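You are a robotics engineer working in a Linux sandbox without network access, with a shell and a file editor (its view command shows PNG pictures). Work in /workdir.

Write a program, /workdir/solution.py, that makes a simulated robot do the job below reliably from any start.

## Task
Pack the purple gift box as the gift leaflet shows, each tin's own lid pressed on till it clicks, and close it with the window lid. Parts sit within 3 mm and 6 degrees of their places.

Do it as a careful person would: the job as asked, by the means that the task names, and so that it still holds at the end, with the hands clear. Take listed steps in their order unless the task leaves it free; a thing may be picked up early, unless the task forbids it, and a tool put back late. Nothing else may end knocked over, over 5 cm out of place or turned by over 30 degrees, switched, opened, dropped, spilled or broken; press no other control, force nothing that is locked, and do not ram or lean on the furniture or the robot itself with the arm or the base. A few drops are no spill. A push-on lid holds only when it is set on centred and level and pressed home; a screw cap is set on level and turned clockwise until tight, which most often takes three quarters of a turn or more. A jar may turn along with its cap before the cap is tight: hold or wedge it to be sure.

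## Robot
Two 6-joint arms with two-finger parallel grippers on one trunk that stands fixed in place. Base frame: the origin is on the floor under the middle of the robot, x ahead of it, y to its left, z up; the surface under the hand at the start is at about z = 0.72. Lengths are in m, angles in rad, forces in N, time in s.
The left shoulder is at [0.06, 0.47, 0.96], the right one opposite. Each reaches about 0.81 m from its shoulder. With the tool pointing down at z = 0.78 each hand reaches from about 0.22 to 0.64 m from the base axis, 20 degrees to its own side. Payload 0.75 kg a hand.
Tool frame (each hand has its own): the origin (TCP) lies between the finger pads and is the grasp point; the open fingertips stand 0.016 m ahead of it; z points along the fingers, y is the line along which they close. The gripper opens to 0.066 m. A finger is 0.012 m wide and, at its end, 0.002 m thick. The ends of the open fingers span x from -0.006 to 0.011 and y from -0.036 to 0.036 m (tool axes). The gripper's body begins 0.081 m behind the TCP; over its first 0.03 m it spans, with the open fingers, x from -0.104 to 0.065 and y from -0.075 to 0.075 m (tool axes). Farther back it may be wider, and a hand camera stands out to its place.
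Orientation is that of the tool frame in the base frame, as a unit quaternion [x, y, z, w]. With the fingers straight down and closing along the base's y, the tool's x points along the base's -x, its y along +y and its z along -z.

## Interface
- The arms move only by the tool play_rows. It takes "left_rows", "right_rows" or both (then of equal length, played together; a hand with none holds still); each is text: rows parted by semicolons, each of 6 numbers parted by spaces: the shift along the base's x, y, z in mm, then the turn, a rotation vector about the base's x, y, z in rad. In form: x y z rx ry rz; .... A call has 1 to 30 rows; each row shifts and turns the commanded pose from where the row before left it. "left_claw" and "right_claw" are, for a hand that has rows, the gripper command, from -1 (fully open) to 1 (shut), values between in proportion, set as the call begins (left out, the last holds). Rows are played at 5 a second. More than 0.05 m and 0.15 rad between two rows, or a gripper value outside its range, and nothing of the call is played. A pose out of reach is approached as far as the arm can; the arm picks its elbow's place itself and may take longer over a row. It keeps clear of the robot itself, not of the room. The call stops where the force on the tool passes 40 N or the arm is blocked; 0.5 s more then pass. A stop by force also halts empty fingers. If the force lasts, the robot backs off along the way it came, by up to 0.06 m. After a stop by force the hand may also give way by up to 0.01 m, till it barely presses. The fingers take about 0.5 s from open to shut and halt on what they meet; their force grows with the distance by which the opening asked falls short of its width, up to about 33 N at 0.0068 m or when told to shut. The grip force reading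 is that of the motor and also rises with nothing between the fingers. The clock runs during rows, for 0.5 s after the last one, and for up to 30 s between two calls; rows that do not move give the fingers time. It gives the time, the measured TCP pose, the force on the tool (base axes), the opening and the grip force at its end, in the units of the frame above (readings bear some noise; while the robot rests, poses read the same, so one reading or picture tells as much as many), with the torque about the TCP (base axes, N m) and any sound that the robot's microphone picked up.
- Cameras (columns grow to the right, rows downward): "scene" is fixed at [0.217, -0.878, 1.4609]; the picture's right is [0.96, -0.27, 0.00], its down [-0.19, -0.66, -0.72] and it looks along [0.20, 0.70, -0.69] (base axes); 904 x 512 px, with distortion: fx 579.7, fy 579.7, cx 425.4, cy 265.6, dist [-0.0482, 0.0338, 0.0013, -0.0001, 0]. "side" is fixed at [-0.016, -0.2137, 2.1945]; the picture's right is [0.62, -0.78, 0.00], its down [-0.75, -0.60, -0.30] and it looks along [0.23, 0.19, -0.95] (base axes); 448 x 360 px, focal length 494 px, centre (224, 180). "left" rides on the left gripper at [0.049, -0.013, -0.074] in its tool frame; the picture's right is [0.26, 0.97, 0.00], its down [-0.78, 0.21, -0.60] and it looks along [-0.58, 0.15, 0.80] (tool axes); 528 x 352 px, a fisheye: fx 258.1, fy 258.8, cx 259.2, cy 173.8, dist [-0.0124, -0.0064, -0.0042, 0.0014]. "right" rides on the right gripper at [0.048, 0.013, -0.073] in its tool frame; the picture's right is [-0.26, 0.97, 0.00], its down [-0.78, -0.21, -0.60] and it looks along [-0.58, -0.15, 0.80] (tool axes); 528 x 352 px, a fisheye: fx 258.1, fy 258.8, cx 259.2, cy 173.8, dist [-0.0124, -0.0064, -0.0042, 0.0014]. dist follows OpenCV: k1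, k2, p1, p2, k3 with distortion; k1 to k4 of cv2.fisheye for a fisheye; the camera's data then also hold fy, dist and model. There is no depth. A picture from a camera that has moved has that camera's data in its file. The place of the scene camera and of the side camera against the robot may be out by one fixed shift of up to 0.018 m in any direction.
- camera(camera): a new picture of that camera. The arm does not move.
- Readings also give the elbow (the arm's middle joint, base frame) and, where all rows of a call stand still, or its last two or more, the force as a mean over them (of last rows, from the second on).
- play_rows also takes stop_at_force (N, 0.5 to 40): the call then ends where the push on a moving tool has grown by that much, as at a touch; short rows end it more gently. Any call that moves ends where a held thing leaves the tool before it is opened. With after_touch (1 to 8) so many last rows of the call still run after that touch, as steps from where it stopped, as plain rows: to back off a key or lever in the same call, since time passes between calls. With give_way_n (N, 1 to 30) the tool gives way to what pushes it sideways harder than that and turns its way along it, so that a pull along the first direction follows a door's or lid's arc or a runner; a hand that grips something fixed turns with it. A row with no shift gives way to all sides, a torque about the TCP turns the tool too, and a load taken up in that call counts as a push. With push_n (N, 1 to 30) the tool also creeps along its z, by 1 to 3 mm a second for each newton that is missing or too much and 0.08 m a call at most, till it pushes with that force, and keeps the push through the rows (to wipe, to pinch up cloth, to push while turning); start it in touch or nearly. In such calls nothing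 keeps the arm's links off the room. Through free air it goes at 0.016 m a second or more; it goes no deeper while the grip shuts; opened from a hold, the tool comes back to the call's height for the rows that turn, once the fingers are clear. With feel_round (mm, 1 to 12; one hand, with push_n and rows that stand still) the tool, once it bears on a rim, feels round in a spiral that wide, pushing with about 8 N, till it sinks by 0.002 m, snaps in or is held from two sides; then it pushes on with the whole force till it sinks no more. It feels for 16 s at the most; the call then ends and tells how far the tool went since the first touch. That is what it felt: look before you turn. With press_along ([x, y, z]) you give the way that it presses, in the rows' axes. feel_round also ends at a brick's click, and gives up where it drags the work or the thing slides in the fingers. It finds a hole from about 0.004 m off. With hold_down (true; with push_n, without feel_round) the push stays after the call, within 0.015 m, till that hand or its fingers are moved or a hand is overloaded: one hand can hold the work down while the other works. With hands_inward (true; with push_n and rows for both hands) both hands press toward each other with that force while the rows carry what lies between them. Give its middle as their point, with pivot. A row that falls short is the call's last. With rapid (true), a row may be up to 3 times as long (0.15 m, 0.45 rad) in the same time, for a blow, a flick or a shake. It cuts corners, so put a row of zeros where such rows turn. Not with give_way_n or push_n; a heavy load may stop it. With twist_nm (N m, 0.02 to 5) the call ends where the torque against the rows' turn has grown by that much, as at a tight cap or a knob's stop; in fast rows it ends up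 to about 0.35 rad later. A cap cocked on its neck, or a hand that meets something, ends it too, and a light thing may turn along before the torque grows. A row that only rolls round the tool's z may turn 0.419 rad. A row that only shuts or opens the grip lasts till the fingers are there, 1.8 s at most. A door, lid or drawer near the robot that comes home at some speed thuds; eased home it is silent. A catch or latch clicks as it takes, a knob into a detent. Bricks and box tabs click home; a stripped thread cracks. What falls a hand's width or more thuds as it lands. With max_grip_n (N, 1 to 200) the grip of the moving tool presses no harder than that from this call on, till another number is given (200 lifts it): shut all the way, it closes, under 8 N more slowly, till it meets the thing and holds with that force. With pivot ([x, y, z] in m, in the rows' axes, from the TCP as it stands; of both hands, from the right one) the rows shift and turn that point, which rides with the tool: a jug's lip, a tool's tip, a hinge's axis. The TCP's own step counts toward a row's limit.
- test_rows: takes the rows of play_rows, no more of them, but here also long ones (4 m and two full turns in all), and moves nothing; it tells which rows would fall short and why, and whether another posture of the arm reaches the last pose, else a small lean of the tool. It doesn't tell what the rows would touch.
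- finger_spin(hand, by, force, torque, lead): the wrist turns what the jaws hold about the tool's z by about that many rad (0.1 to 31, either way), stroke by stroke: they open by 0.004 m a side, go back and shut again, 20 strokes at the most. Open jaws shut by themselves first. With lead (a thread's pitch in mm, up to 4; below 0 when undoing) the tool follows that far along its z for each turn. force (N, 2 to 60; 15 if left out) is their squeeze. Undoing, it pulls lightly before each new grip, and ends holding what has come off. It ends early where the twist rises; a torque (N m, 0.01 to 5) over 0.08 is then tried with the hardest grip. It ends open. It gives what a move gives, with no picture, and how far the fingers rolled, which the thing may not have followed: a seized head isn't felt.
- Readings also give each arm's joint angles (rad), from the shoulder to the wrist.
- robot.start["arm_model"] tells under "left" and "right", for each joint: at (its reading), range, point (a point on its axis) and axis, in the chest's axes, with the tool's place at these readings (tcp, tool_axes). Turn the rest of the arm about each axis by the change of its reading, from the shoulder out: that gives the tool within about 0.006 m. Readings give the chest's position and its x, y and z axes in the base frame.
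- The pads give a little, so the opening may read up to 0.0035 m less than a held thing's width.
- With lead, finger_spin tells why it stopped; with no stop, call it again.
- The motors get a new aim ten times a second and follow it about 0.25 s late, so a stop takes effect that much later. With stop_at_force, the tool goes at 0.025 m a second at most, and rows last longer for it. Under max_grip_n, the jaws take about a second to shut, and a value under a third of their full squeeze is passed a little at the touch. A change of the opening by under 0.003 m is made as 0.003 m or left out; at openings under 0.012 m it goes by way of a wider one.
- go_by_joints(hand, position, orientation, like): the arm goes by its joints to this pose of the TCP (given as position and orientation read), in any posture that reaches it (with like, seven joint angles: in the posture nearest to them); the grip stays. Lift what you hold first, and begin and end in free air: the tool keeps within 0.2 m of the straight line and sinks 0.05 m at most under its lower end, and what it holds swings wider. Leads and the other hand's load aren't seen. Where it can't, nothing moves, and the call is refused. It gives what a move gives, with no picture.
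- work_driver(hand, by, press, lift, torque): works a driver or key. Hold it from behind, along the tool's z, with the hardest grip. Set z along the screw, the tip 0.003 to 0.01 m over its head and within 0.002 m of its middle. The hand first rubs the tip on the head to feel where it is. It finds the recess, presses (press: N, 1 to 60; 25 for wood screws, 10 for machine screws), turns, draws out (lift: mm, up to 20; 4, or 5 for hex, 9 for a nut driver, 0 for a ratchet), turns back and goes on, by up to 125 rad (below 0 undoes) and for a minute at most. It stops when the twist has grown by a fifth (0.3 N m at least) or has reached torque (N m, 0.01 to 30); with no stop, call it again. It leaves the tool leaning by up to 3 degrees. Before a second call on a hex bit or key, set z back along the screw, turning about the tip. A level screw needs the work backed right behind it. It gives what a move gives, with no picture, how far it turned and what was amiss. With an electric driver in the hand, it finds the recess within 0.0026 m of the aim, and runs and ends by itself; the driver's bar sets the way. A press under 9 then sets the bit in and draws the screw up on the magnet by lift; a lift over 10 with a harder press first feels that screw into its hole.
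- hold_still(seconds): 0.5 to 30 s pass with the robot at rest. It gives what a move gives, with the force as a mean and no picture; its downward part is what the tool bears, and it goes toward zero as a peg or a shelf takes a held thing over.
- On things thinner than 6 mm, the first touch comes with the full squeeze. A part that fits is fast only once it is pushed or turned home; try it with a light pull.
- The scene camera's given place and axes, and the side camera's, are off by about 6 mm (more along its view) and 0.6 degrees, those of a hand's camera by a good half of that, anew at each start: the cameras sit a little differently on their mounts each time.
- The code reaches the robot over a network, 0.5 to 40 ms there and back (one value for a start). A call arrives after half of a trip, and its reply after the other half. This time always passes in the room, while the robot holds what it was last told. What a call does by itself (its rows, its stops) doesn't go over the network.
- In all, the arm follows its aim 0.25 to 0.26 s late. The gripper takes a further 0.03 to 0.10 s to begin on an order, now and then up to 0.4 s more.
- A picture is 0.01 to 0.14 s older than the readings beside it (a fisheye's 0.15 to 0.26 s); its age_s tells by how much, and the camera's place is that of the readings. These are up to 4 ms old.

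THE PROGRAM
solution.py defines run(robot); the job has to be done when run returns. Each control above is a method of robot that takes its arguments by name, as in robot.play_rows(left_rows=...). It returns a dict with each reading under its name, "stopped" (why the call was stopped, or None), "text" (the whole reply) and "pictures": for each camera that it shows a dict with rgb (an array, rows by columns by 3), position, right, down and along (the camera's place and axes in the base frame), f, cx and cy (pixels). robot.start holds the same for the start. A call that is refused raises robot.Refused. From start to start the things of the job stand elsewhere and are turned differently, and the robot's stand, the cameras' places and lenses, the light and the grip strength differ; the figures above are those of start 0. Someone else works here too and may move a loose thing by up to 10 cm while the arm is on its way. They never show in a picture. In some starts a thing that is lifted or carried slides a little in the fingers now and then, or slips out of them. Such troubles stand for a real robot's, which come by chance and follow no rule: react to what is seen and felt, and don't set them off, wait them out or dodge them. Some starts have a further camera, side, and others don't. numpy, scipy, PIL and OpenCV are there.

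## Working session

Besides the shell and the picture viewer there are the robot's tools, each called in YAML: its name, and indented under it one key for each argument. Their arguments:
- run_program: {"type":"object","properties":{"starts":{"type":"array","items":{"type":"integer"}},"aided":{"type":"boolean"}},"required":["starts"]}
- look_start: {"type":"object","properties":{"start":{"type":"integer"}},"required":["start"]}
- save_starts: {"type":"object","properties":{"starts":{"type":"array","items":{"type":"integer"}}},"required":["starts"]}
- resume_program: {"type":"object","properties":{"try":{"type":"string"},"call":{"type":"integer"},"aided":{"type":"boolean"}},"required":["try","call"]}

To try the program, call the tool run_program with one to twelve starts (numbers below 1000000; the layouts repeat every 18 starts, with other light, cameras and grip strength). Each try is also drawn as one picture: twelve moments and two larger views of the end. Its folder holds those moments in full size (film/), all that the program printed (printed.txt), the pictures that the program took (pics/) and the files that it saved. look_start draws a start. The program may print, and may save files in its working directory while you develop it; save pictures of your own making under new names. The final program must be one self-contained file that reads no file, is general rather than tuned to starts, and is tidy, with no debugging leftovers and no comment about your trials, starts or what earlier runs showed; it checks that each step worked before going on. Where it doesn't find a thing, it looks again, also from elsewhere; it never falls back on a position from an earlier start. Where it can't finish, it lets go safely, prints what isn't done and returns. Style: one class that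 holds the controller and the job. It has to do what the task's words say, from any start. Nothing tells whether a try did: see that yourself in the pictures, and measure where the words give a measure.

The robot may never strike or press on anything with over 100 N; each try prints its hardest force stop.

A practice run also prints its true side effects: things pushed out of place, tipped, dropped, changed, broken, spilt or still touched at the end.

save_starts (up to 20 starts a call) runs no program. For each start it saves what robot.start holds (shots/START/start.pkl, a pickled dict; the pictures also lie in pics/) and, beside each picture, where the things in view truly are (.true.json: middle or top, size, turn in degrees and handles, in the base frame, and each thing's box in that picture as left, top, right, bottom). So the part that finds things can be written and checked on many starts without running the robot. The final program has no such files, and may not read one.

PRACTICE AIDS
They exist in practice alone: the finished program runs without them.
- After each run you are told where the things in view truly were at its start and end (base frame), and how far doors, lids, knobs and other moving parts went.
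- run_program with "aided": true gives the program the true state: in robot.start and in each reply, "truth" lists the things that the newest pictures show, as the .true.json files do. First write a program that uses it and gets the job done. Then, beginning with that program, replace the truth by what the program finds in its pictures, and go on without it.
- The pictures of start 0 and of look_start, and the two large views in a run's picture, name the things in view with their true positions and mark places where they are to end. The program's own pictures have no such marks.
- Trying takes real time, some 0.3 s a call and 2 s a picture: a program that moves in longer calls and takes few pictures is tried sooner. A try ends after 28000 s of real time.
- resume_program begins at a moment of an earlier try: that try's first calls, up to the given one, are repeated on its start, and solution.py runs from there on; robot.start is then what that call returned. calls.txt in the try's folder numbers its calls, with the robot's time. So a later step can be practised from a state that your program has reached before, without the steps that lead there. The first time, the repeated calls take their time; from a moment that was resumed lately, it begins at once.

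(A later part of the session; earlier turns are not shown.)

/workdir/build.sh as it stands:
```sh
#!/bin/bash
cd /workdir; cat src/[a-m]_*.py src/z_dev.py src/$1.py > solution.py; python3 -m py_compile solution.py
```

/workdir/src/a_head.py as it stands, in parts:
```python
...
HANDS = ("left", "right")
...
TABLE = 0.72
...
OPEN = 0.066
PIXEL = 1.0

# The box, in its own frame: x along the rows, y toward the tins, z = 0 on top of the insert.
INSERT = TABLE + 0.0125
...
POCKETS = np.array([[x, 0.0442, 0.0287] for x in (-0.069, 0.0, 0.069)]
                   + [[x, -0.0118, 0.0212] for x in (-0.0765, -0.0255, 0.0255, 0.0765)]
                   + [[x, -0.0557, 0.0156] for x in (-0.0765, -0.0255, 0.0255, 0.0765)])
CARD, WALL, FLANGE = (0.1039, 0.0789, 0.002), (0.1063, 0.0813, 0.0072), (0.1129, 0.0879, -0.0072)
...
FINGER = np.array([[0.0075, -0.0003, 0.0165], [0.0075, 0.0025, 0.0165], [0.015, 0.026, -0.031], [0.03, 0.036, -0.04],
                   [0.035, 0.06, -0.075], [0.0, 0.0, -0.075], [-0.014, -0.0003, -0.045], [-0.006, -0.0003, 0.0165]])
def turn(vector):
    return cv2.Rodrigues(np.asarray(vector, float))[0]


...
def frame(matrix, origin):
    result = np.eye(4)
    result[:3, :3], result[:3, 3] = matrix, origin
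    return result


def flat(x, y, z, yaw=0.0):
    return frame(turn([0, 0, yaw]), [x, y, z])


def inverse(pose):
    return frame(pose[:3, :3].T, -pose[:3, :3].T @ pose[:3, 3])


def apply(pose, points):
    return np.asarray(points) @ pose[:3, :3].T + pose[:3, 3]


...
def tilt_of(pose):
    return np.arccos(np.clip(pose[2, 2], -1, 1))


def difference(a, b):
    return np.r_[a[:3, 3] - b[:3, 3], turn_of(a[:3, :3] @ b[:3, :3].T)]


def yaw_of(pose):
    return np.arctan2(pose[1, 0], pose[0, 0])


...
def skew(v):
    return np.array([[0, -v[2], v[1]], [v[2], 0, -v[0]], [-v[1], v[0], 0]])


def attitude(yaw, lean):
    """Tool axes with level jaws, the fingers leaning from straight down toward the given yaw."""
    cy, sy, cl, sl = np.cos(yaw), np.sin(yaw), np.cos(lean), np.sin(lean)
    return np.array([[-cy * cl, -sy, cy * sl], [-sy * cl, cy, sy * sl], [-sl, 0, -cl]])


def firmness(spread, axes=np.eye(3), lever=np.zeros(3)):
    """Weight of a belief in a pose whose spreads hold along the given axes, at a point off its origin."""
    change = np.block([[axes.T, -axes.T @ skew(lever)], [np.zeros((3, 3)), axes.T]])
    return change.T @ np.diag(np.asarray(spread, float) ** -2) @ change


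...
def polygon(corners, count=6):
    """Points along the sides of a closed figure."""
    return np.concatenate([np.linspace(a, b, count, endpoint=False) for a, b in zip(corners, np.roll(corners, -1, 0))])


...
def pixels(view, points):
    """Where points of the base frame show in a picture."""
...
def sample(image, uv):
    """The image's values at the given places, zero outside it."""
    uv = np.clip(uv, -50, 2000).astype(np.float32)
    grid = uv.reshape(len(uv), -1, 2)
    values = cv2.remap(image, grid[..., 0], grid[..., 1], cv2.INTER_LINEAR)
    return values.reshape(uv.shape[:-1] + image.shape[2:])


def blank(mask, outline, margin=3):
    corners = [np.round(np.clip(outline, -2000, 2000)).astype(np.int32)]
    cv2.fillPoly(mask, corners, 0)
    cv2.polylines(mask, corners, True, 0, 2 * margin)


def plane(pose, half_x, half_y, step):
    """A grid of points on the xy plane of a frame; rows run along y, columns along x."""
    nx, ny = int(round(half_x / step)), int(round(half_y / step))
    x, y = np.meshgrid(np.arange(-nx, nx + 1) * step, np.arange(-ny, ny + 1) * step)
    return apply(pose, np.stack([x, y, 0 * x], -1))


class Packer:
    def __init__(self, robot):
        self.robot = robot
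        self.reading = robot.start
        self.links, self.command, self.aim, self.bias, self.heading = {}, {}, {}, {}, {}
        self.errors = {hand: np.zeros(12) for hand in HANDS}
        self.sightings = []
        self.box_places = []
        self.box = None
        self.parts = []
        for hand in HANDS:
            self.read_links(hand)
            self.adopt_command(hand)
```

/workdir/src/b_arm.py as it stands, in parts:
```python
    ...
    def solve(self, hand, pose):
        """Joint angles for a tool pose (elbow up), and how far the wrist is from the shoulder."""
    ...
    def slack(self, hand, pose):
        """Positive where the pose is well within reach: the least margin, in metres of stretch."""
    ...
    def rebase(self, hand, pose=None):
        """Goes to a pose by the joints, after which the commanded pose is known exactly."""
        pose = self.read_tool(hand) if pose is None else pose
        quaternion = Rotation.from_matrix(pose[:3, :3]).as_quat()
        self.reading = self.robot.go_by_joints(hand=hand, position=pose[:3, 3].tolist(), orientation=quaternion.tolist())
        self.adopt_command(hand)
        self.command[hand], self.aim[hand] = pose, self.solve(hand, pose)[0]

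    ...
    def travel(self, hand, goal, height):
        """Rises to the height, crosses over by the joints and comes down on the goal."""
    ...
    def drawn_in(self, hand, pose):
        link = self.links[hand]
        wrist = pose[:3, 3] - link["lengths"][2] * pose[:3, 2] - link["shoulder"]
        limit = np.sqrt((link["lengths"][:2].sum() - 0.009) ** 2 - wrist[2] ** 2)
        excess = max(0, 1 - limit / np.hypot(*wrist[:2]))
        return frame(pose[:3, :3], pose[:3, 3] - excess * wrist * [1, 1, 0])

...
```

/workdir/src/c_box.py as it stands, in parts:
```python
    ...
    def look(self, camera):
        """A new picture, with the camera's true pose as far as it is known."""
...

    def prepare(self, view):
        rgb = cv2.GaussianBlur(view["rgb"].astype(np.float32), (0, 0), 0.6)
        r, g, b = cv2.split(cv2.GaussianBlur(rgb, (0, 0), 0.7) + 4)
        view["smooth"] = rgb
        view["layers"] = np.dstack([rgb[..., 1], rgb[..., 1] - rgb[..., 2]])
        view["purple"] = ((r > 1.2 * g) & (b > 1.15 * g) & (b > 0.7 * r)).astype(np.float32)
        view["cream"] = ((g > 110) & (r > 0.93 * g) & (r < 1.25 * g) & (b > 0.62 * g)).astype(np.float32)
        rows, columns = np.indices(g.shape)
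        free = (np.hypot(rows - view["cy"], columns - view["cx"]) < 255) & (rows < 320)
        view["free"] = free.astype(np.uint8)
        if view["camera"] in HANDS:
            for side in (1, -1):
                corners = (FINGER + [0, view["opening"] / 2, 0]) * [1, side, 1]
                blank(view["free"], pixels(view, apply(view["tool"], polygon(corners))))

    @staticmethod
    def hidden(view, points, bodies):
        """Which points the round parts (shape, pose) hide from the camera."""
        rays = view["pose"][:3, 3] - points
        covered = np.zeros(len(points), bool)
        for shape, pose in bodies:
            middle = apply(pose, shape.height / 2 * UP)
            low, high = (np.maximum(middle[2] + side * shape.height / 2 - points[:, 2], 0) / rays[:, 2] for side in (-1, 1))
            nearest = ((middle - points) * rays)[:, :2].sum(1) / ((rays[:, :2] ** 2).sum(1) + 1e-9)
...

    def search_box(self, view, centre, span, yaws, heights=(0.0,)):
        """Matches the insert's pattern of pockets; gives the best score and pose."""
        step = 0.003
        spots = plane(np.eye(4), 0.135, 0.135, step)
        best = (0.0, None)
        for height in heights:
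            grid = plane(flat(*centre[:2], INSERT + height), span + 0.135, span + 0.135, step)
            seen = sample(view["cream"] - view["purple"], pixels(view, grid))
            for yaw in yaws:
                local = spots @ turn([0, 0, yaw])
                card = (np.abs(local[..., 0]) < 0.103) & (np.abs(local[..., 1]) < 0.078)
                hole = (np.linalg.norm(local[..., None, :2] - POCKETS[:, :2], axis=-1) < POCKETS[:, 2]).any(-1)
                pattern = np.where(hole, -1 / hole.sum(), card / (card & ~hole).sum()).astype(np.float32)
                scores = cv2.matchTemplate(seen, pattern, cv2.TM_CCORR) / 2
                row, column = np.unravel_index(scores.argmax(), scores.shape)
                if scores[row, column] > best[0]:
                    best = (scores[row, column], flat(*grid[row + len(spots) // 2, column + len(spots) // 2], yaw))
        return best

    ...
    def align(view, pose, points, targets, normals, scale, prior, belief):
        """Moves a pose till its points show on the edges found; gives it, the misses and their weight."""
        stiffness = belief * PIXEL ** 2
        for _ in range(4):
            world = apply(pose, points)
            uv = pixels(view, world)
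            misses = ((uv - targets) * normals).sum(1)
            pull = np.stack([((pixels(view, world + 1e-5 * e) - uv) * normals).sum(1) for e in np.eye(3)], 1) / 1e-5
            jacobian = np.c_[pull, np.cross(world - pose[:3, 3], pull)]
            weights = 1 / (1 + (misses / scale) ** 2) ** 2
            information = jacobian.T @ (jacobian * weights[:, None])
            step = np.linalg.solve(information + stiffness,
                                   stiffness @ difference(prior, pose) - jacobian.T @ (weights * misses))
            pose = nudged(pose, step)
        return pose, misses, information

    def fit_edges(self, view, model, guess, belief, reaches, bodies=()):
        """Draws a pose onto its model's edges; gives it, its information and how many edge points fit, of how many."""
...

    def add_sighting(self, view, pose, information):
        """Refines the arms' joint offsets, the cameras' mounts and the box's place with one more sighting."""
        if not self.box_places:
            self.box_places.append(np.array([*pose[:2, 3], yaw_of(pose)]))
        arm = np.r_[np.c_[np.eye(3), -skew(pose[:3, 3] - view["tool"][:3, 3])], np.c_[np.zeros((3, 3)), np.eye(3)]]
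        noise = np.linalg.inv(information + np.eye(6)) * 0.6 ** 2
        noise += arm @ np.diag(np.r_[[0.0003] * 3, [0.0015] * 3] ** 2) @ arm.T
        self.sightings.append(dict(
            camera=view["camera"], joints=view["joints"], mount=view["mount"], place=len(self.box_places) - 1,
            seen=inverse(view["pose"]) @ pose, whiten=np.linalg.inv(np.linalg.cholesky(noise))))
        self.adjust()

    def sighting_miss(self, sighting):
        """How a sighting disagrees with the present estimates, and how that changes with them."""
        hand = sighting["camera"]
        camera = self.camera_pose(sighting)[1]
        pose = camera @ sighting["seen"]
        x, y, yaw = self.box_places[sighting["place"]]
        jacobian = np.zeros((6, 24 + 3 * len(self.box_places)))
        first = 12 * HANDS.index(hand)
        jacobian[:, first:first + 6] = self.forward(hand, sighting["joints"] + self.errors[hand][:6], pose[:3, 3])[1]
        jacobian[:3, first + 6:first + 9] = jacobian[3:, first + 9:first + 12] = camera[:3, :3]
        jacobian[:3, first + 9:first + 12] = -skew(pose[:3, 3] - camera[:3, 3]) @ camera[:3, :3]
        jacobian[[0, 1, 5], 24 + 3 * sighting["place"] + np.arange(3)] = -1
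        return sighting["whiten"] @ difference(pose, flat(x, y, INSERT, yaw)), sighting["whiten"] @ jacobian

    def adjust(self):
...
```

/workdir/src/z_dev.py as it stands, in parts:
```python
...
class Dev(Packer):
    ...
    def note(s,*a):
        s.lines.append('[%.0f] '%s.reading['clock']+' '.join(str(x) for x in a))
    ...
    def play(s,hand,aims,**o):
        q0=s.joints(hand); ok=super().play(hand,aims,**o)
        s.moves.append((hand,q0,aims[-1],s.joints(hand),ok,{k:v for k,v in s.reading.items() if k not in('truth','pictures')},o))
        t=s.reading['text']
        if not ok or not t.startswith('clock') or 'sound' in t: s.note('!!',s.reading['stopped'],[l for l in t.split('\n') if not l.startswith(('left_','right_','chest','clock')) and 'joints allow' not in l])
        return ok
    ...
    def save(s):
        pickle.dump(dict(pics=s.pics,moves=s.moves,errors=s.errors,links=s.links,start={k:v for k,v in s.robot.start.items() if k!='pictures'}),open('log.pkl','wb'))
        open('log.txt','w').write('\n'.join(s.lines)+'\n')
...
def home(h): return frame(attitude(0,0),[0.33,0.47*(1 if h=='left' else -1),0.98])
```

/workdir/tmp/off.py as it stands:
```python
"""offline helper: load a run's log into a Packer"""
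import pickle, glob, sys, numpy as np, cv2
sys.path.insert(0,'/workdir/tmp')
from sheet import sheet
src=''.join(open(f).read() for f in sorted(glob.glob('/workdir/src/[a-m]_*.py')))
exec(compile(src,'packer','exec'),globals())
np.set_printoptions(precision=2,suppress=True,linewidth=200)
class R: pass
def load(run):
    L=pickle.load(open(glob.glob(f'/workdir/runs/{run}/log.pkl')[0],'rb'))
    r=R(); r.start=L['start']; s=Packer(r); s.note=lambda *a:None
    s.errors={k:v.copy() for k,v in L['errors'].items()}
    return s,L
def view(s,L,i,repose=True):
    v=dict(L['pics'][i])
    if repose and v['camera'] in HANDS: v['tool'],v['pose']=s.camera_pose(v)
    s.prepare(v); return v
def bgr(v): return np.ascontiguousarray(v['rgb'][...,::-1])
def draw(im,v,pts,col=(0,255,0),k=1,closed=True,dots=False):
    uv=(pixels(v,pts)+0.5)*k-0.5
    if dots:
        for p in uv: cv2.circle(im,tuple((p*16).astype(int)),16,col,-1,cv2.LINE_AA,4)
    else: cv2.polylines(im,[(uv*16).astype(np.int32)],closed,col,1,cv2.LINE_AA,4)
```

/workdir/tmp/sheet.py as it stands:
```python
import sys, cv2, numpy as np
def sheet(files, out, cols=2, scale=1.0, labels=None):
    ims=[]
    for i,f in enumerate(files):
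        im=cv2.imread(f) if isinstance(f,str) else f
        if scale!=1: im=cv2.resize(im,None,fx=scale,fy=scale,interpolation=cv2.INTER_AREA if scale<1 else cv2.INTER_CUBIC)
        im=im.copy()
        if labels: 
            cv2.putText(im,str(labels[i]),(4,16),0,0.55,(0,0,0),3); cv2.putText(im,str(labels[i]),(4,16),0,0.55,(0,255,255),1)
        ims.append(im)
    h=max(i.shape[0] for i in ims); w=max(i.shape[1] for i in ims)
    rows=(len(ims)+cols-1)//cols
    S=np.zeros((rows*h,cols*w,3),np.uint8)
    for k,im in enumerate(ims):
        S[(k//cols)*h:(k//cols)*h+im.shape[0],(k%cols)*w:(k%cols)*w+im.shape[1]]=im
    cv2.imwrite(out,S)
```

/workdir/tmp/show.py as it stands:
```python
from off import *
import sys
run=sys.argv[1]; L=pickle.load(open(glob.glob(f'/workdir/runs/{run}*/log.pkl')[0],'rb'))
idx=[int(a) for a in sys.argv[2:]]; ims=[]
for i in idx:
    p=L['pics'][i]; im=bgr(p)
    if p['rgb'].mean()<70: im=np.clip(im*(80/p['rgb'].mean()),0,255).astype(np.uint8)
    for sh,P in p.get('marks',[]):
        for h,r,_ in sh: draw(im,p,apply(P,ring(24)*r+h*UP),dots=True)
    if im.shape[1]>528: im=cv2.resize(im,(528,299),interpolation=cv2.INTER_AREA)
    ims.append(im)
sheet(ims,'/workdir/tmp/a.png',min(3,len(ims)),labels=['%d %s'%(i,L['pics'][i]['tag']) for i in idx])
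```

```bash
cd /workdir
cat > tmp/d3.py <<'E'
from off import *
def bal(v):
    pts=plane(flat(.5,0,TABLE),.15,.55,.005); uv=pixels(v,pts); c=sample(v['rgb'].astype(np.float32),uv).reshape(-1,3); c=c[c.min(1)>35]
    q=c[:,1]/c[:,0]; t=c[(q>np.quantile(q,.72))&(q<np.quantile(q,.95))]; return np.median(t,0),len(c)
for i in range(18):
    d=pickle.load(open(f'/workdir/shots/{i}/start.pkl','rb')); out=[]
    for k in ('scene','side','left','right'):
        v=dict(d['pictures'][k]); ax=np.column_stack([v['right'],v['down'],v['along']]); v['pose']=frame(Rotation.from_matrix(ax).as_matrix(),v['position'])
        c,n=bal(v); out.append('%s %3d %.2f %.2f'%(k[:2],c[1],c[0]/c[1],c[2]/c[1]))
    print(i,' | '.join(out))
s,L=load('013_start0')
for p in L['pics'][:60:4]:
    c,n=bal(p); print(p['camera'],p['tag'],'%3d %.2f %.2f'%(c[1],c[0]/c[1],c[2]/c[1]),p['rgb'].mean().round())
E
cd tmp; python3 d3.py
```

```text
0 sc 150 0.94 0.82 | si 155 0.88 0.86 | le 172 0.87 0.88 | ri 179 0.89 0.86
1 sc 157 0.87 0.87 | si 157 0.84 0.88 | le 173 0.86 0.87 | ri 243 0.92 0.86
2 sc 152 0.86 0.87 | si 152 0.85 0.86 | le 167 0.91 0.84 | ri 194 0.93 0.83
3 sc 152 0.85 0.87 | si 158 0.93 0.85 | le 170 0.89 0.85 | ri 208 0.87 0.90
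4 sc 152 0.88 0.89 | si 167 0.87 0.90 | le 171 0.89 0.89 | ri 174 0.93 0.86
5 sc 164 0.71 0.96 | si 163 0.89 0.88 | le 153 0.88 0.86 | ri 168 0.92 0.85
6 sc 169 0.88 0.83 | si 151 0.89 0.86 | le 167 0.90 0.85 | ri 220 0.88 0.87
7 sc 141 0.88 0.84 | si 153 0.90 0.86 | le 156 0.91 0.84 | ri 212 0.93 0.84
8 sc 132 0.90 0.84 | si 150 0.91 0.85 | le 152 0.89 0.86 | ri 173 0.89 0.88
9 sc 157 0.89 0.85 | si 149 0.88 0.87 | le 167 0.92 0.85 | ri 157 0.90 0.85
10 sc 154 0.91 0.84 | si 136 0.89 0.86 | le 170 0.89 0.85 | ri 154 0.86 0.89
11 sc 148 0.88 0.85 | si 166 0.90 0.85 | le 148 0.90 0.85 | ri 167 0.94 0.84
12 sc 144 0.91 0.84 | si 149 0.88 0.89 | le 169 0.91 0.86 | ri 204 0.85 0.90
13 sc 162 0.84 0.86 | si 163 0.91 0.87 | le 157 0.91 0.83 | ri 189 0.88 0.87
14 sc 158 0.90 0.89 | si 151 0.85 0.90 | le 192 0.95 0.85 | ri 220 0.92 0.89
15 sc 175 0.89 0.83 | si 152 0.91 0.89 | le 169 0.88 0.84 | ri 210 0.88 0.87
16 sc 142 0.88 0.85 | si 148 0.93 0.84 | le 179 0.86 0.87 | ri 189 0.87 0.88
17 sc 141 0.89 0.87 | si 150 0.92 0.85 | le 172 0.89 0.89 | ri 152 0.90 0.87
left calib 166 0.87 0.88 104.0
left calib 156 0.87 0.88 94.0
left calib 167 0.87 0.88 91.0
right calib 195 0.89 0.87 101.0
right calib 182 0.89 0.87 101.0
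right drag 182 0.88 0.86 86.0
right drag 186 0.88 0.86 88.0
right down blue match tube 171 0.90 0.87 66.0
right gripped gold gift candle 136 0.88 0.84 80.0
right pre black gift candle 147 0.88 0.84 84.0
right down black gift candle 184 0.89 0.86 108.0
right gripped silver gift candle 103 0.88 0.82 77.0
right pre gold lid 145 0.88 0.84 74.0
right down gold lid 190 0.89 0.86 98.0
right gripped black lid 133 0.87 0.84 70.0
```

```bash
cd /workdir; python3 - <<'E'
p='src/c_box.py'; s=open(p).read()
a=s.index('    def prepare'); b=s.index('    @staticmethod\n    def hidden')
s=s[:a]+'''    def prepare(self, view):
        """Takes the camera's colour cast out, by the table's green, and marks what the fingers leave free."""
        rgb = cv2.GaussianBlur(view["rgb"].astype(np.float32), (0, 0), 0.6)
        if view["camera"] not in self.balance:
            seen = sample(rgb, pixels(view, plane(flat(0.5, 0, TABLE), 0.15, 0.55, 0.005))).reshape(-1, 3)
            seen = seen[seen.min(1) > 35]
            order = np.argsort(seen[:, 1] / seen[:, 0])
            green = np.median(seen[order[len(order) * 72 // 100:len(order) * 95 // 100]], axis=0)
            self.balance[view["camera"]] = (TABLE_COLOUR * green[1] / green).astype(np.float32)
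        view["smooth"] = rgb = rgb * self.balance[view["camera"]]
        view["layers"] = np.dstack([rgb[..., 1], rgb[..., 1] - rgb[..., 2]])
        r, g, b = cv2.split(cv2.GaussianBlur(rgb, (0, 0), 0.7) + 4)
        view["purple"] = ((r > 1.2 * g) & (b > 1.15 * g) & (b > 0.7 * r)).astype(np.float32)
        view["cream"] = ((g > 100) & (r > 0.97 * g) & (r < 1.22 * g) & (b > 0.66 * g)).astype(np.float32)
        view["free"] = np.ones(g.shape, np.uint8)
        if view["camera"] in HANDS:
            rows, columns = np.indices(g.shape)
            view["free"][(np.hypot(rows - view["cy"], columns - view["cx"]) > 255) | (rows > 320)] = 0
            for side in (1, -1):
                corners = (FINGER + [0, view["opening"] / 2, 0]) * [1, side, 1]
                blank(view["free"], pixels(view, apply(view["tool"], polygon(corners))))

'''+s[b:]
a=s.index('    def search_box'); b=s.index('    @staticmethod\n    def edge_profiles')
s=s[:a]+'''    def search_box(self, view, centre, span, yaws):
        """Matches the pattern of the cream insert and the purple about it; gives the best score and pose."""
        step = 0.003
        spots = plane(np.eye(4), 0.144, 0.144, step)
        grid = plane(flat(*centre[:2], INSERT), span + 0.144, span + 0.144, step)
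        seen = sample((view["cream"] - view["purple"]) * view["free"], pixels(view, grid))
        empty = [not any(part["pocket"] == i for part in self.packed()) for i in range(len(POCKETS))]
        best = (-1.0, None)
        for yaw in yaws:
            local = (spots @ turn([0, 0, yaw]))[..., :2]
            holes = np.linalg.norm(local[..., None, :] - POCKETS[:, :2], axis=-1) < POCKETS[:, 2]
            inside = (np.abs(local) < CARD[:2]).all(-1)
            cream = inside & ~holes.any(-1)
            purple = holes[..., empty].any(-1) | (~inside & (np.abs(local) < FLANGE[:2]).all(-1))
            scores = cv2.matchTemplate(seen, np.float32(cream / cream.sum() - purple / purple.sum()), cv2.TM_CCORR) / 2
            row, column = np.unravel_index(scores.argmax(), scores.shape)
            if scores[row, column] > best[0]:
                best = (scores[row, column], flat(*grid[row + len(spots) // 2, column + len(spots) // 2], yaw))
        return best

'''+s[b:]
a=s.index('    def add_sighting'); b=s.index('    def sighting_miss')
s=s[:a]+'''    def add_sighting(self, view, pose, information):
        """Refines the arms' joint offsets, the cameras' mounts and the box's place with one more sighting."""
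        arm = np.r_[np.c_[np.eye(3), -skew(pose[:3, 3] - view["tool"][:3, 3])], np.c_[np.zeros((3, 3)), np.eye(3)]]
        noise = np.linalg.inv(information + np.eye(6)) * 0.6 ** 2
        noise += arm @ np.diag(np.r_[[0.0003] * 3, [0.0015] * 3] ** 2) @ arm.T
        sighting = dict(camera=view["camera"], joints=view["joints"], mount=view["mount"], place=len(self.places) - 1,
                        seen=inverse(view["pose"]) @ pose, whiten=np.linalg.inv(np.linalg.cholesky(noise)))
        if self.places:
            miss, jacobian = self.sighting_miss(sighting)
            surprise = miss @ np.linalg.solve(np.eye(6) + jacobian @ self.covariance @ jacobian.T, miss)
            self.note("surprise %.0f" % surprise)
        if not self.places or surprise > 80 or np.linalg.norm(pose[:2, 3] - self.places[-1][:2]) > 0.05:
            sighting["place"] += 1
            self.places.append(np.array([*pose[:2, 3], yaw_of(pose)]))
        self.sightings.append(sighting)
        self.adjust()

'''+s[b:]
s=s.replace('self.box_places','self.places')
a=s.index('        x, y, yaw = self.places[-1]\n        self.box')
s=s[:a]+'''        x, y, yaw = self.places[-1]
        self.move_box(flat(x, y, INSERT, yaw))

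    def move_box(self, pose):
        self.box = flat(*pose[:2, 3], INSERT, yaw_of(pose))
        for part in self.packed():
            part["pose"] = self.box @ part["seat"]

    def packed(self):
        return [part for part in self.parts if part["seat"] is not None]

    def bodies(self):
        return [(part["shape"], part["pose"]) for part in self.parts if part["pose"] is not None]

    def viewpoint(self, hand, target, distance, swing=0.0, leans=(-0.25, -0.1, 0.05, 0.2, 0.35)):
        """A pose from which the hand's camera sees the target clear of the fingers, at the first lean in reach."""
        toward = target[:2] - self.links[hand]["shoulder"][:2]
        for lean in leans:
            axes = attitude(np.arctan2(toward[1], toward[0]) + swing, lean)
            tcp = target - distance * axes @ [-0.25, 0, 0.97] - axes @ [0.049, 0, -0.074]
            tcp[2] = max(tcp[2], CRUISE)
            if self.slack(hand, frame(axes, tcp)) > 0.01:
                break
        return self.drawn_in(hand, frame(axes, tcp))

    def sight_box(self, hand):
        """Looks for the box from where the hand is, near its last place and then further off; True if it is seen."""
        view = self.look(hand)
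        for span, spread in ((0.045, 0.2), (0.15, 1.2)):
            score, guess = self.search_box(view, self.box[:3, 3], span, yaw_of(self.box) + np.arange(-spread, spread, 0.05))
            carried = [(part["shape"], guess @ part["seat"]) for part in self.packed()]
            pose, information, fitting, seen = self.fit_edges(
                view, self.box_edges, guess, firmness([0.02] * 3 + [0.05] * 3), (9, 7, 5, 3, 2, 2), carried)
            self.note("sight", hand, span, "%.2f" % score, fitting, seen, difference(pose, self.box) * 1000)
            if fitting > max(110, 0.55 * seen):
                self.add_sighting(view, pose, information)
                return True
        return False

    def find_box(self, hand):
        """Looks for the box all over the table: from the fixed camera, then from the hand."""
        for spot in (None, (0.45, 0.0), (0.35, 0.0), (0.58, 0.0), (0.45, 0.2), (0.45, -0.2)):
            if spot is not None:
                self.travel(hand, self.viewpoint(hand, np.array([*spot, TABLE]), 0.33), CRUISE)
            view = self.look("scene" if spot is None else hand)
            yaws = np.arange(-1.2, 1.2, 0.08) + yaw_of(self.box) if self.packed() else np.arange(0, 2 * np.pi, 0.08)
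            score, pose = self.search_box(view, [0.48, 0.0], 0.27, yaws)
            self.note("find", "%.2f" % score, pose[:2, 3] * 1000, np.degrees(yaw_of(pose)))
            if score > 0.3:
                self.move_box(pose)
                self.travel(hand, self.viewpoint(hand, self.box[:3, 3], 0.27, leans=(0.1, 0.25)), CRUISE)
                if self.sight_box(hand):
                    return
        raise RuntimeError("the gift box is not to be seen")

    def revisit_box(self, hand):
        """Measures the box's place anew from above."""
        self.travel(hand, self.viewpoint(hand, self.box[:3, 3], 0.25, leans=(-0.1, 0.1, 0.25)), CRUISE)
        if not self.sight_box(hand):
            self.find_box(hand)

    def calibrate(self, hand):
        """Looks at the box from several sides to learn where the hand and its camera truly are."""
        for distance, swing, lean in ((0.22, -1.3, -0.15), (0.2, -2.6, -0.5), (0.25, -1.5, 0.1), (0.2, -0.3, 0.4),
                                      (0.19, 0.2, -0.2), (0.22, 1.3, 0.0), (0.25, 2.6, -0.2), (0.2, 2.3, -0.55),
                                      (0.19, 0.7, 0.25)):
            goal = self.viewpoint(hand, self.box[:3, 3], distance, swing, [lean])
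            if self.slack(hand, goal) > 0:
                self.travel(hand, goal, CRUISE)
                self.sight_box(hand)
'''
open(p,'w').write(s)
p='src/a_head.py'; s=open(p).read()
s=s.replace('PIXEL = 1.0\n','CRUISE = TABLE + 0.12\nTABLE_COLOUR = np.array([0.89, 1.0, 0.86])\n')
s=s.replace('        self.box_places = []\n','        self.places = []\n        self.covariance = None\n        self.balance = {}\n')
open(p,'w').write(s)
p='src/c_box.py'; s=open(p).read()
s=s.replace("        stiffness = belief * PIXEL ** 2\n","").replace("information + stiffness,\n                                   stiffness @ difference(prior, pose)","information + belief,\n                                   belief @ difference(prior, pose)")
open(p,'w').write(s)
p='src/z_dev.py'; s=open(p).read()
s=s.replace("or 'sound' in t","or 'heard' in s.reading").replace("errors=s.errors,","errors=s.errors,balance=s.balance,places=s.places,sightings=s.sightings,cov=s.covariance,")
open(p,'w').write(s)
p='tmp/off.py'; s=open(p).read()
s=s.replace("    return s,L","    s.balance=L.get('balance',{})\n    return s,L")
open(p,'w').write(s)
E
cat > src/x8.py <<'E'
def job(s):
    s.rebase('left',home('left')); s.rebase('right',home('right'))
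    s.tag='home'; s.look('left'); s.look('right')
    for h in ('right','left'):
        s.tag='calib'
        if s.box is None: s.find_box(h)
        else: s.revisit_box(h)
        s.calibrate(h); s.note('errors',s.errors[h]*1000,[round(float(np.linalg.norm(s.sighting_miss(x)[0])),1) for x in s.sightings if x['camera']==h], np.array(s.places)*1000)
        if h=='right': s.travel(h,home(h),0.9)
    for h in ('left','right'):
        s.tag='survey'; side=1 if h=='left' else -1
        spots=[(0.32,0.1),(0.45,0.1),(0.58,0.12),(0.65,0.34),(0.52,0.38),(0.39,0.38),(0.26,0.36)]
        for x,y in spots if h=='left' else spots[::-1]:
            t=np.array([x,side*y,TABLE]); tw=t[:2]-s.links[h]['shoulder'][:2]
            G=s.viewpoint(h,t,0.33,-0.6*np.arctan2(tw[1],tw[0])); s.note('slack %.3f lean %.2f'%(s.slack(h,G),tilt_of(G@frame(turn([np.pi,0,0]),[0,0,0]))))
            s.travel(h,G,CRUISE); s.look(h)
        if h=='left': s.travel(h,home(h),0.9)
    s.tag='last'; s.revisit_box('right')
E
./build.sh x8
```

```text
(no output)
```

run_program:
  starts: [1,7,13]
  aided: true

```text
start 1: the program ran to its end; ended at 109 s after 77 calls; force stops 0; side effects: none; picture: runs/015_start1/film.png
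truly, at the start (base frame, m): purple gift box middle [0.425, 0.008, 0.73], turned -96.0 degrees; gold gift candle middle [0.403, -0.433, 0.739], turned -25.0 degrees; black gift candle middle [0.317, -0.439, 0.739], turned 170.0 degrees; silver gift candle middle [0.53, -0.345, 0.745], turned -90.0 degrees; red tea light cup middle [0.28, 0.436, 0.733], turned 21.0 degrees; tea light refill middle [0.341, 0.402, 0.74], turned 0.0 degrees; red tea light cup middle [0.235, 0.329, 0.732], turned -104.0 degrees; tea light refill middle [0.341, 0.331, 0.74], turned 0.0 degrees; red tea light cup middle [0.272, 0.26, 0.734], turned 0.0 degrees; tea light refill middle [0.348, 0.253, 0.74], turned -80.0 degrees; red tea light cup middle [0.253, 0.165, 0.734], turned 129.0 degrees; tea light refill middle [0.423, 0.171, 0.74], turned -8.0 degrees; pink wax melt middle [0.411, -0.169, 0.735], turned 60.0 degrees; green wax melt middle [0.329, -0.19, 0.735], turned -176.0 degrees; orange wax melt middle [0.581, -0.182, 0.733], turned 53.0 degrees; blue match tube middle [0.287, -0.283, 0.747], turned -148.0 degrees
truly, at the end (base frame, m): purple gift box middle [0.425, 0.008, 0.73], turned -96.0 degrees; gold gift candle middle [0.403, -0.433, 0.739], turned -25.0 degrees; black gift candle middle [0.317, -0.439, 0.739], turned 170.0 degrees; silver gift candle middle [0.53, -0.345, 0.745], turned -90.0 degrees; red tea light cup middle [0.28, 0.436, 0.733], turned 21.0 degrees; tea light refill middle [0.341, 0.402, 0.74], turned 0.0 degrees; red tea light cup middle [0.235, 0.329, 0.732], turned -104.0 degrees; tea light refill middle [0.341, 0.331, 0.74], turned 0.0 degrees; red tea light cup middle [0.272, 0.26, 0.734], turned 0.0 degrees; tea light refill middle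 [0.348, 0.253, 0.74], turned -80.0 degrees; red tea light cup middle [0.253, 0.165, 0.734], turned 129.0 degrees; tea light refill middle [0.423, 0.171, 0.74], turned -8.0 degrees; pink wax melt middle [0.411, -0.169, 0.735], turned 60.0 degrees; green wax melt middle [0.329, -0.19, 0.735], turned -176.0 degrees; orange wax melt middle [0.581, -0.182, 0.733], turned 53.0 degrees; blue match tube middle [0.287, -0.283, 0.747], turned -148.0 degrees

start 7: the program ran to its end; ended at 108 s after 77 calls; force stops 0; side effects: none; picture: runs/015_start7/film.png
truly, at the start (base frame, m): purple gift box middle [0.585, -0.101, 0.73], turned -173.0 degrees; gold gift candle middle [0.569, -0.534, 0.739], turned 110.0 degrees; black gift candle middle [0.516, -0.431, 0.745], turned -91.0 degrees; silver gift candle middle [0.706, -0.468, 0.745], turned -103.0 degrees; red tea light cup middle [0.398, 0.319, 0.734], turned -70.0 degrees; tea light refill middle [0.477, 0.308, 0.74], turned 3.0 degrees; red tea light cup middle [0.412, 0.233, 0.734], turned 3.0 degrees; tea light refill middle [0.48, 0.25, 0.74], turned 32.0 degrees; red tea light cup middle [0.416, 0.162, 0.734], turned 3.0 degrees; tea light refill middle [0.485, 0.166, 0.74], turned 3.0 degrees; red tea light cup middle [0.409, 0.056, 0.733], turned 19.0 degrees; tea light refill middle [0.489, 0.095, 0.74], turned 3.0 degrees; pink wax melt middle [0.605, -0.264, 0.735], turned -1.0 degrees; green wax melt middle [0.549, -0.252, 0.735], turned 180.0 degrees; orange wax melt middle [0.718, -0.247, 0.735], turned -17.0 degrees; blue match tube middle [0.447, -0.374, 0.747], turned -22.0 degrees
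truly, at the end (base frame, m): purple gift box middle [0.585, -0.101, 0.73], turned -173.0 degrees; gold gift candle middle [0.569, -0.534, 0.739], turned 110.0 degrees; black gift candle middle [0.516, -0.431, 0.745], turned -91.0 degrees; silver gift candle middle [0.706, -0.468, 0.745], turned -103.0 degrees; red tea light cup middle [0.398, 0.319, 0.734], turned -70.0 degrees; tea light refill middle [0.477, 0.308, 0.74], turned 3.0 degrees; red tea light cup middle [0.412, 0.233, 0.734], turned 3.0 degrees; tea light refill middle [0.48, 0.25, 0.74], turned 32.0 degrees; red tea light cup middle [0.416, 0.162, 0.734], turned 3.0 degrees; tea light refill middle [0.485, 0.166, 0.74], turned 3.0 degrees; red tea light cup middle [0.409, 0.056, 0.733], turned 19.0 degrees; tea light refill middle [0.489, 0.095, 0.74], turned 3.0 degrees; pink wax melt middle [0.605, -0.264, 0.735], turned -1.0 degrees; green wax melt middle [0.549, -0.252, 0.735], turned 180.0 degrees; orange wax melt middle [0.718, -0.247, 0.735], turned -17.0 degrees; blue match tube middle [0.447, -0.374, 0.747], turned -22.0 degrees

start 13: the program ran to its end; ended at 109 s after 77 calls; force stops 0; side effects: none; picture: runs/015_start13/film.png
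truly, at the start (base frame, m): purple gift box middle [0.461, 0.012, 0.73], turned 30.0 degrees; gold gift candle middle [0.443, -0.345, 0.745], turned -90.0 degrees; black gift candle middle [0.383, -0.434, 0.739], turned -75.0 degrees; silver gift candle middle [0.554, -0.341, 0.745], turned -164.0 degrees; red tea light cup middle [0.27, 0.433, 0.734], turned -79.0 degrees; tea light refill middle [0.341, 0.402, 0.74], turned 0.0 degrees; red tea light cup middle [0.272, 0.331, 0.734], turned 0.0 degrees; tea light refill middle [0.341, 0.331, 0.74], turned 0.0 degrees; red tea light cup middle [0.272, 0.26, 0.734], turned 0.0 degrees; tea light refill middle [0.341, 0.26, 0.74], turned 0.0 degrees; red tea light cup middle [0.265, 0.165, 0.734], turned -155.0 degrees; tea light refill middle [0.341, 0.189, 0.74], turned 0.0 degrees; pink wax melt middle [0.441, -0.175, 0.735], turned 0.0 degrees; green wax melt middle [0.37, -0.174, 0.735], turned 150.0 degrees; orange wax melt middle [0.555, -0.165, 0.735], turned 87.0 degrees; blue match tube middle [0.292, -0.4, 0.744], turned 61.0 degrees
truly, at the end (base frame, m): purple gift box middle [0.461, 0.012, 0.73], turned 30.0 degrees; gold gift candle middle [0.443, -0.345, 0.745], turned -90.0 degrees; black gift candle middle [0.383, -0.434, 0.739], turned -75.0 degrees; silver gift candle middle [0.554, -0.341, 0.745], turned -164.0 degrees; red tea light cup middle [0.27, 0.433, 0.734], turned -79.0 degrees; tea light refill middle [0.341, 0.402, 0.74], turned 0.0 degrees; red tea light cup middle [0.272, 0.331, 0.734], turned 0.0 degrees; tea light refill middle [0.341, 0.331, 0.74], turned 0.0 degrees; red tea light cup middle [0.272, 0.26, 0.734], turned 0.0 degrees; tea light refill middle [0.341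, 0.26, 0.74], turned 0.0 degrees; red tea light cup middle [0.265, 0.165, 0.734], turned -155.0 degrees; tea light refill middle [0.341, 0.189, 0.74], turned 0.0 degrees; pink wax melt middle [0.441, -0.175, 0.735], turned 0.0 degrees; green wax melt middle [0.37, -0.174, 0.735], turned 150.0 degrees; orange wax melt middle [0.555, -0.165, 0.735], turned 87.0 degrees; blue match tube middle [0.292, -0.4, 0.744], turned 61.0 degrees
```

```bash
cd /workdir; for s in 7 13; do grep -v "\] pic" runs/015_start$s/log.txt | cut -c1-230 | paste -sd' ' | sed 's/\[[0-9]*\] surprise/\n/g' | cut -c1-330; done; cd tmp; python3 show.py 015_start7 19 20 21 22 23 24 25 26 27 28 29 30
```

```text
[3] find 0.69 [594. -96.] -172.06984319709 [7] sight right 0.045 0.31 440 459 [  6.3   2.8   1.9 -14.2 -70.7 -12.7] [10] sight right 0.045 0.28 371 381 [ 1.3  1.8  0.6  5.1 -5.6 -9.8] 
 8 [14] sight right 0.045 0.35 395 406 [-4.4 -0.9  1.3 14.9 14.1 -2.8] 
 33 [18] sight right 0.045 0.29 372 403 [-0.6 -1.2 -0.5  1.5 -0.4  0.5] 
 6 [23] sight right 0.045 0.28 343 386 [-1.3 -1.7 -0.  -0.8  1.4  1.6] 
 19 [25] sight right 0.045 0.47 363 386 [-0.7  0.4  0.3 -0.4  2.3  6. ] 
 13 [28] sight right 0.045 0.42 412 438 [  1.7   1.4   2.1  -0.7 -11.3   1.5] 
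 51 [31] sight right 0.045 0.33 419 427 [-0.2 -0.6 -0.1 -5.4 -0.1  3.3] 
 7 [33] sight right 0.045 0.40 429 438 [-0.7 -0.5  0.  -2.2 -5.7 -0.6] 
 11 [38] sight right 0.045 0.36 378 418 [-0.6 -0.  -0.5 -1.1  3.2 -1. ] 
 6 [38] errors [ -0.7   5.2 -13.3  51.5  59.9 -11.7   2.   -1.9  -3.5  -2.    1.7   0.7] [3.7, 3.7, 2.2, 2.8, 3.1, 3.2, 7.7, 2.3, 2.6, 2.1] [[  570.8   -88.3 -3011.9]] [47] sight left 0.045 0.64 374 397 [ 12.5 -12.4  -1.2  17.2 -16.7 -35.6] 
 2 [51] sight left 0.045 0.37 218 252 [ 4.4  1.9 -0.5 11.1 -1.3  2.8] 
 3 [56] sight left 0.045 0.54 292 307 [ 3.9  1.9 -0.2  5.  -4.1  1.6] 
 20 [59] sight left 0.045 0.56 359 380 [-0.9  0.2  1.6  2.7  0.1  5.2] 
 24 [62] sight left 0.045 0.66 395 428 [ 0.8  2.2 -0.1  1.9 -2.5  3.9] 
 17 [65] sight left 0.045 0.43 243 248 [ 0.1 -1.6 -0.2  1.8 -2.5  1.8] 
 9 [68] sight left 0.045 0.44 202 205 [-0.3 -1.3  0.5 -1.6 -5.4  2.3] 
 11 [71] sight left 0.045 0.09 40 40 [ 1.1 -1.1  1.3 -1.   0.   2. ] [71] sight left 0.15 0.09 40 40 [ 1.1 -1.1  1.3 -1.   0.   2. ] [73] sight left 0.045 0.47 308 321 [ 1.2 -0.3  0.7 -1.3 -3.1  3.8] 
 8 [78] sight left 0.045 0.47 261 280 [-0.1  0.2 -0.9  1.  -2.9  0.3] 
 8 [78] errors [  3.3  -1.8  -2.1 -27.3   4.3 -11.6   0.6   0.7   2.2  -4.2   5.4   3.6] [0.8, 1.6, 2.9, 5.4, 2.6, 2.3, 2.0, 2.4, 2.5] [[  582.1  -104.5 -3031.9]] [78] slack 0.041 lean 0.25 [81] slack 0.012 lean 0.10 [82] slack 0.049 lean 0.20 [84] slack 0.012 lean 0.05 [86] slack 0.016 lean 0.25 [88] slack 0.113 lean 0.25 [90] 
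 24
[3] find 0.51 [465.   6.] 27.501974166279517 [8] sight right 0.045 0.55 428 453 [ 0.2  9.1 -8.8 12.6 27.7 23.4] [12] sight right 0.045 0.59 377 382 [-3.1 -6.4 -1.7 -2.9  1.3  1.6] 
 2 [16] sight right 0.045 0.67 406 427 [ 1.3 -0.4  0.2 -2.6  3.7 -3.1] 
 5 [20] sight right 0.045 0.63 381 397 [ 1.3 -0.8  0.2  1.4  0.7  1.1] 
 6 [25] sight right 0.045 0.59 373 411 [-0.6 -0.5 -0.5 -3.6  0.9  2.7] 
 6 [27] sight right 0.045 0.67 367 403 [ 0.1 -0.3  0.4 -0.3 -0.5  0.5] 
 2 [30] sight right 0.045 0.71 415 435 [ 0.6 -0.  -0.6  1.6 -5.1  1.7] 
 8 [33] sight right 0.045 0.64 381 398 [ 1.5  0.6  0.9  8.8 -0.5  4.4] 
 26 [35] sight right 0.045 0.66 394 405 [-0.3  0.3  0.3  3.6  1.9 -2.6] 
 6 [39] sight right 0.045 0.67 349 386 [-0.4  0.5  0.1 -2.8  1.  -0.6] 
 5 [39] errors [  1.    2.4  -7.4 -31.3  -5.5  -4.5   0.7   0.6 -10.7   2.2   1.9   1. ] [2.0, 1.8, 2.6, 2.0, 2.0, 1.5, 2.5, 4.9, 2.3, 1.8] [[468.5   7.5 516.3]] [48] sight left 0.045 0.67 412 439 [ -5.5   8.    1.1  33.8 -35.9  -2.7] 
 3 [52] sight left 0.045 0.69 427 450 [ 2.6  3.4  0.5  3.5 -4.3 -0.1] 
 1 [56] sight left 0.045 0.65 383 389 [-1.1 -0.5  0.6  0.5  1.3 -5.5] 
 6 [60] sight left 0.045 0.71 458 463 [-0.7  0.2 -0.1  2.5  1.7  0.7] 
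 2 [64] sight left 0.045 0.63 349 403 [-0.4 -0.1 -0.7  1.6  2.8  0.3] 
 4 [67] sight left 0.045 0.63 323 349 [ 0.   0.4  0.1 -3.3  1.3  0. ] 
 3 [70] sight left 0.045 0.59 334 356 [-0.2  0.3 -0.  -1.8  3.2  1. ] 
 3 [73] sight left 0.045 0.69 415 426 [ 0.1  0.6 -0.2  1.7  4.   2.2] 
 5 [75] sight left 0.045 0.69 409 424 [-1.3 -0.3 -0.5  3.9  1.7 -1.4] 
 9 [79] sight left 0.045 0.62 356 389 [ 0.2 -0.7  0.5 -1.5  0.8 -0.8] 
 6 [79] errors [ 24.    2.7  -6.2 -55.8   4.3  16.3   2.3   1.8   3.9  -2.2   1.8   1.3] [1.4, 1.1, 2.5, 1.2, 1.4, 1.6, 2.0, 2.4, 2.3, 2.2] [[463.9  11.4 524. ]] [79] slack 0.041 lean 0.25 [82] slack 0.012 lean 0.10 [83] slack 0.049 lean 0.20 [85] slack 0.012 lean 0.05 [87] slack 0.016 lean 0.25 [89] slack 0.113 lean 0.25 [91] s
 9
```

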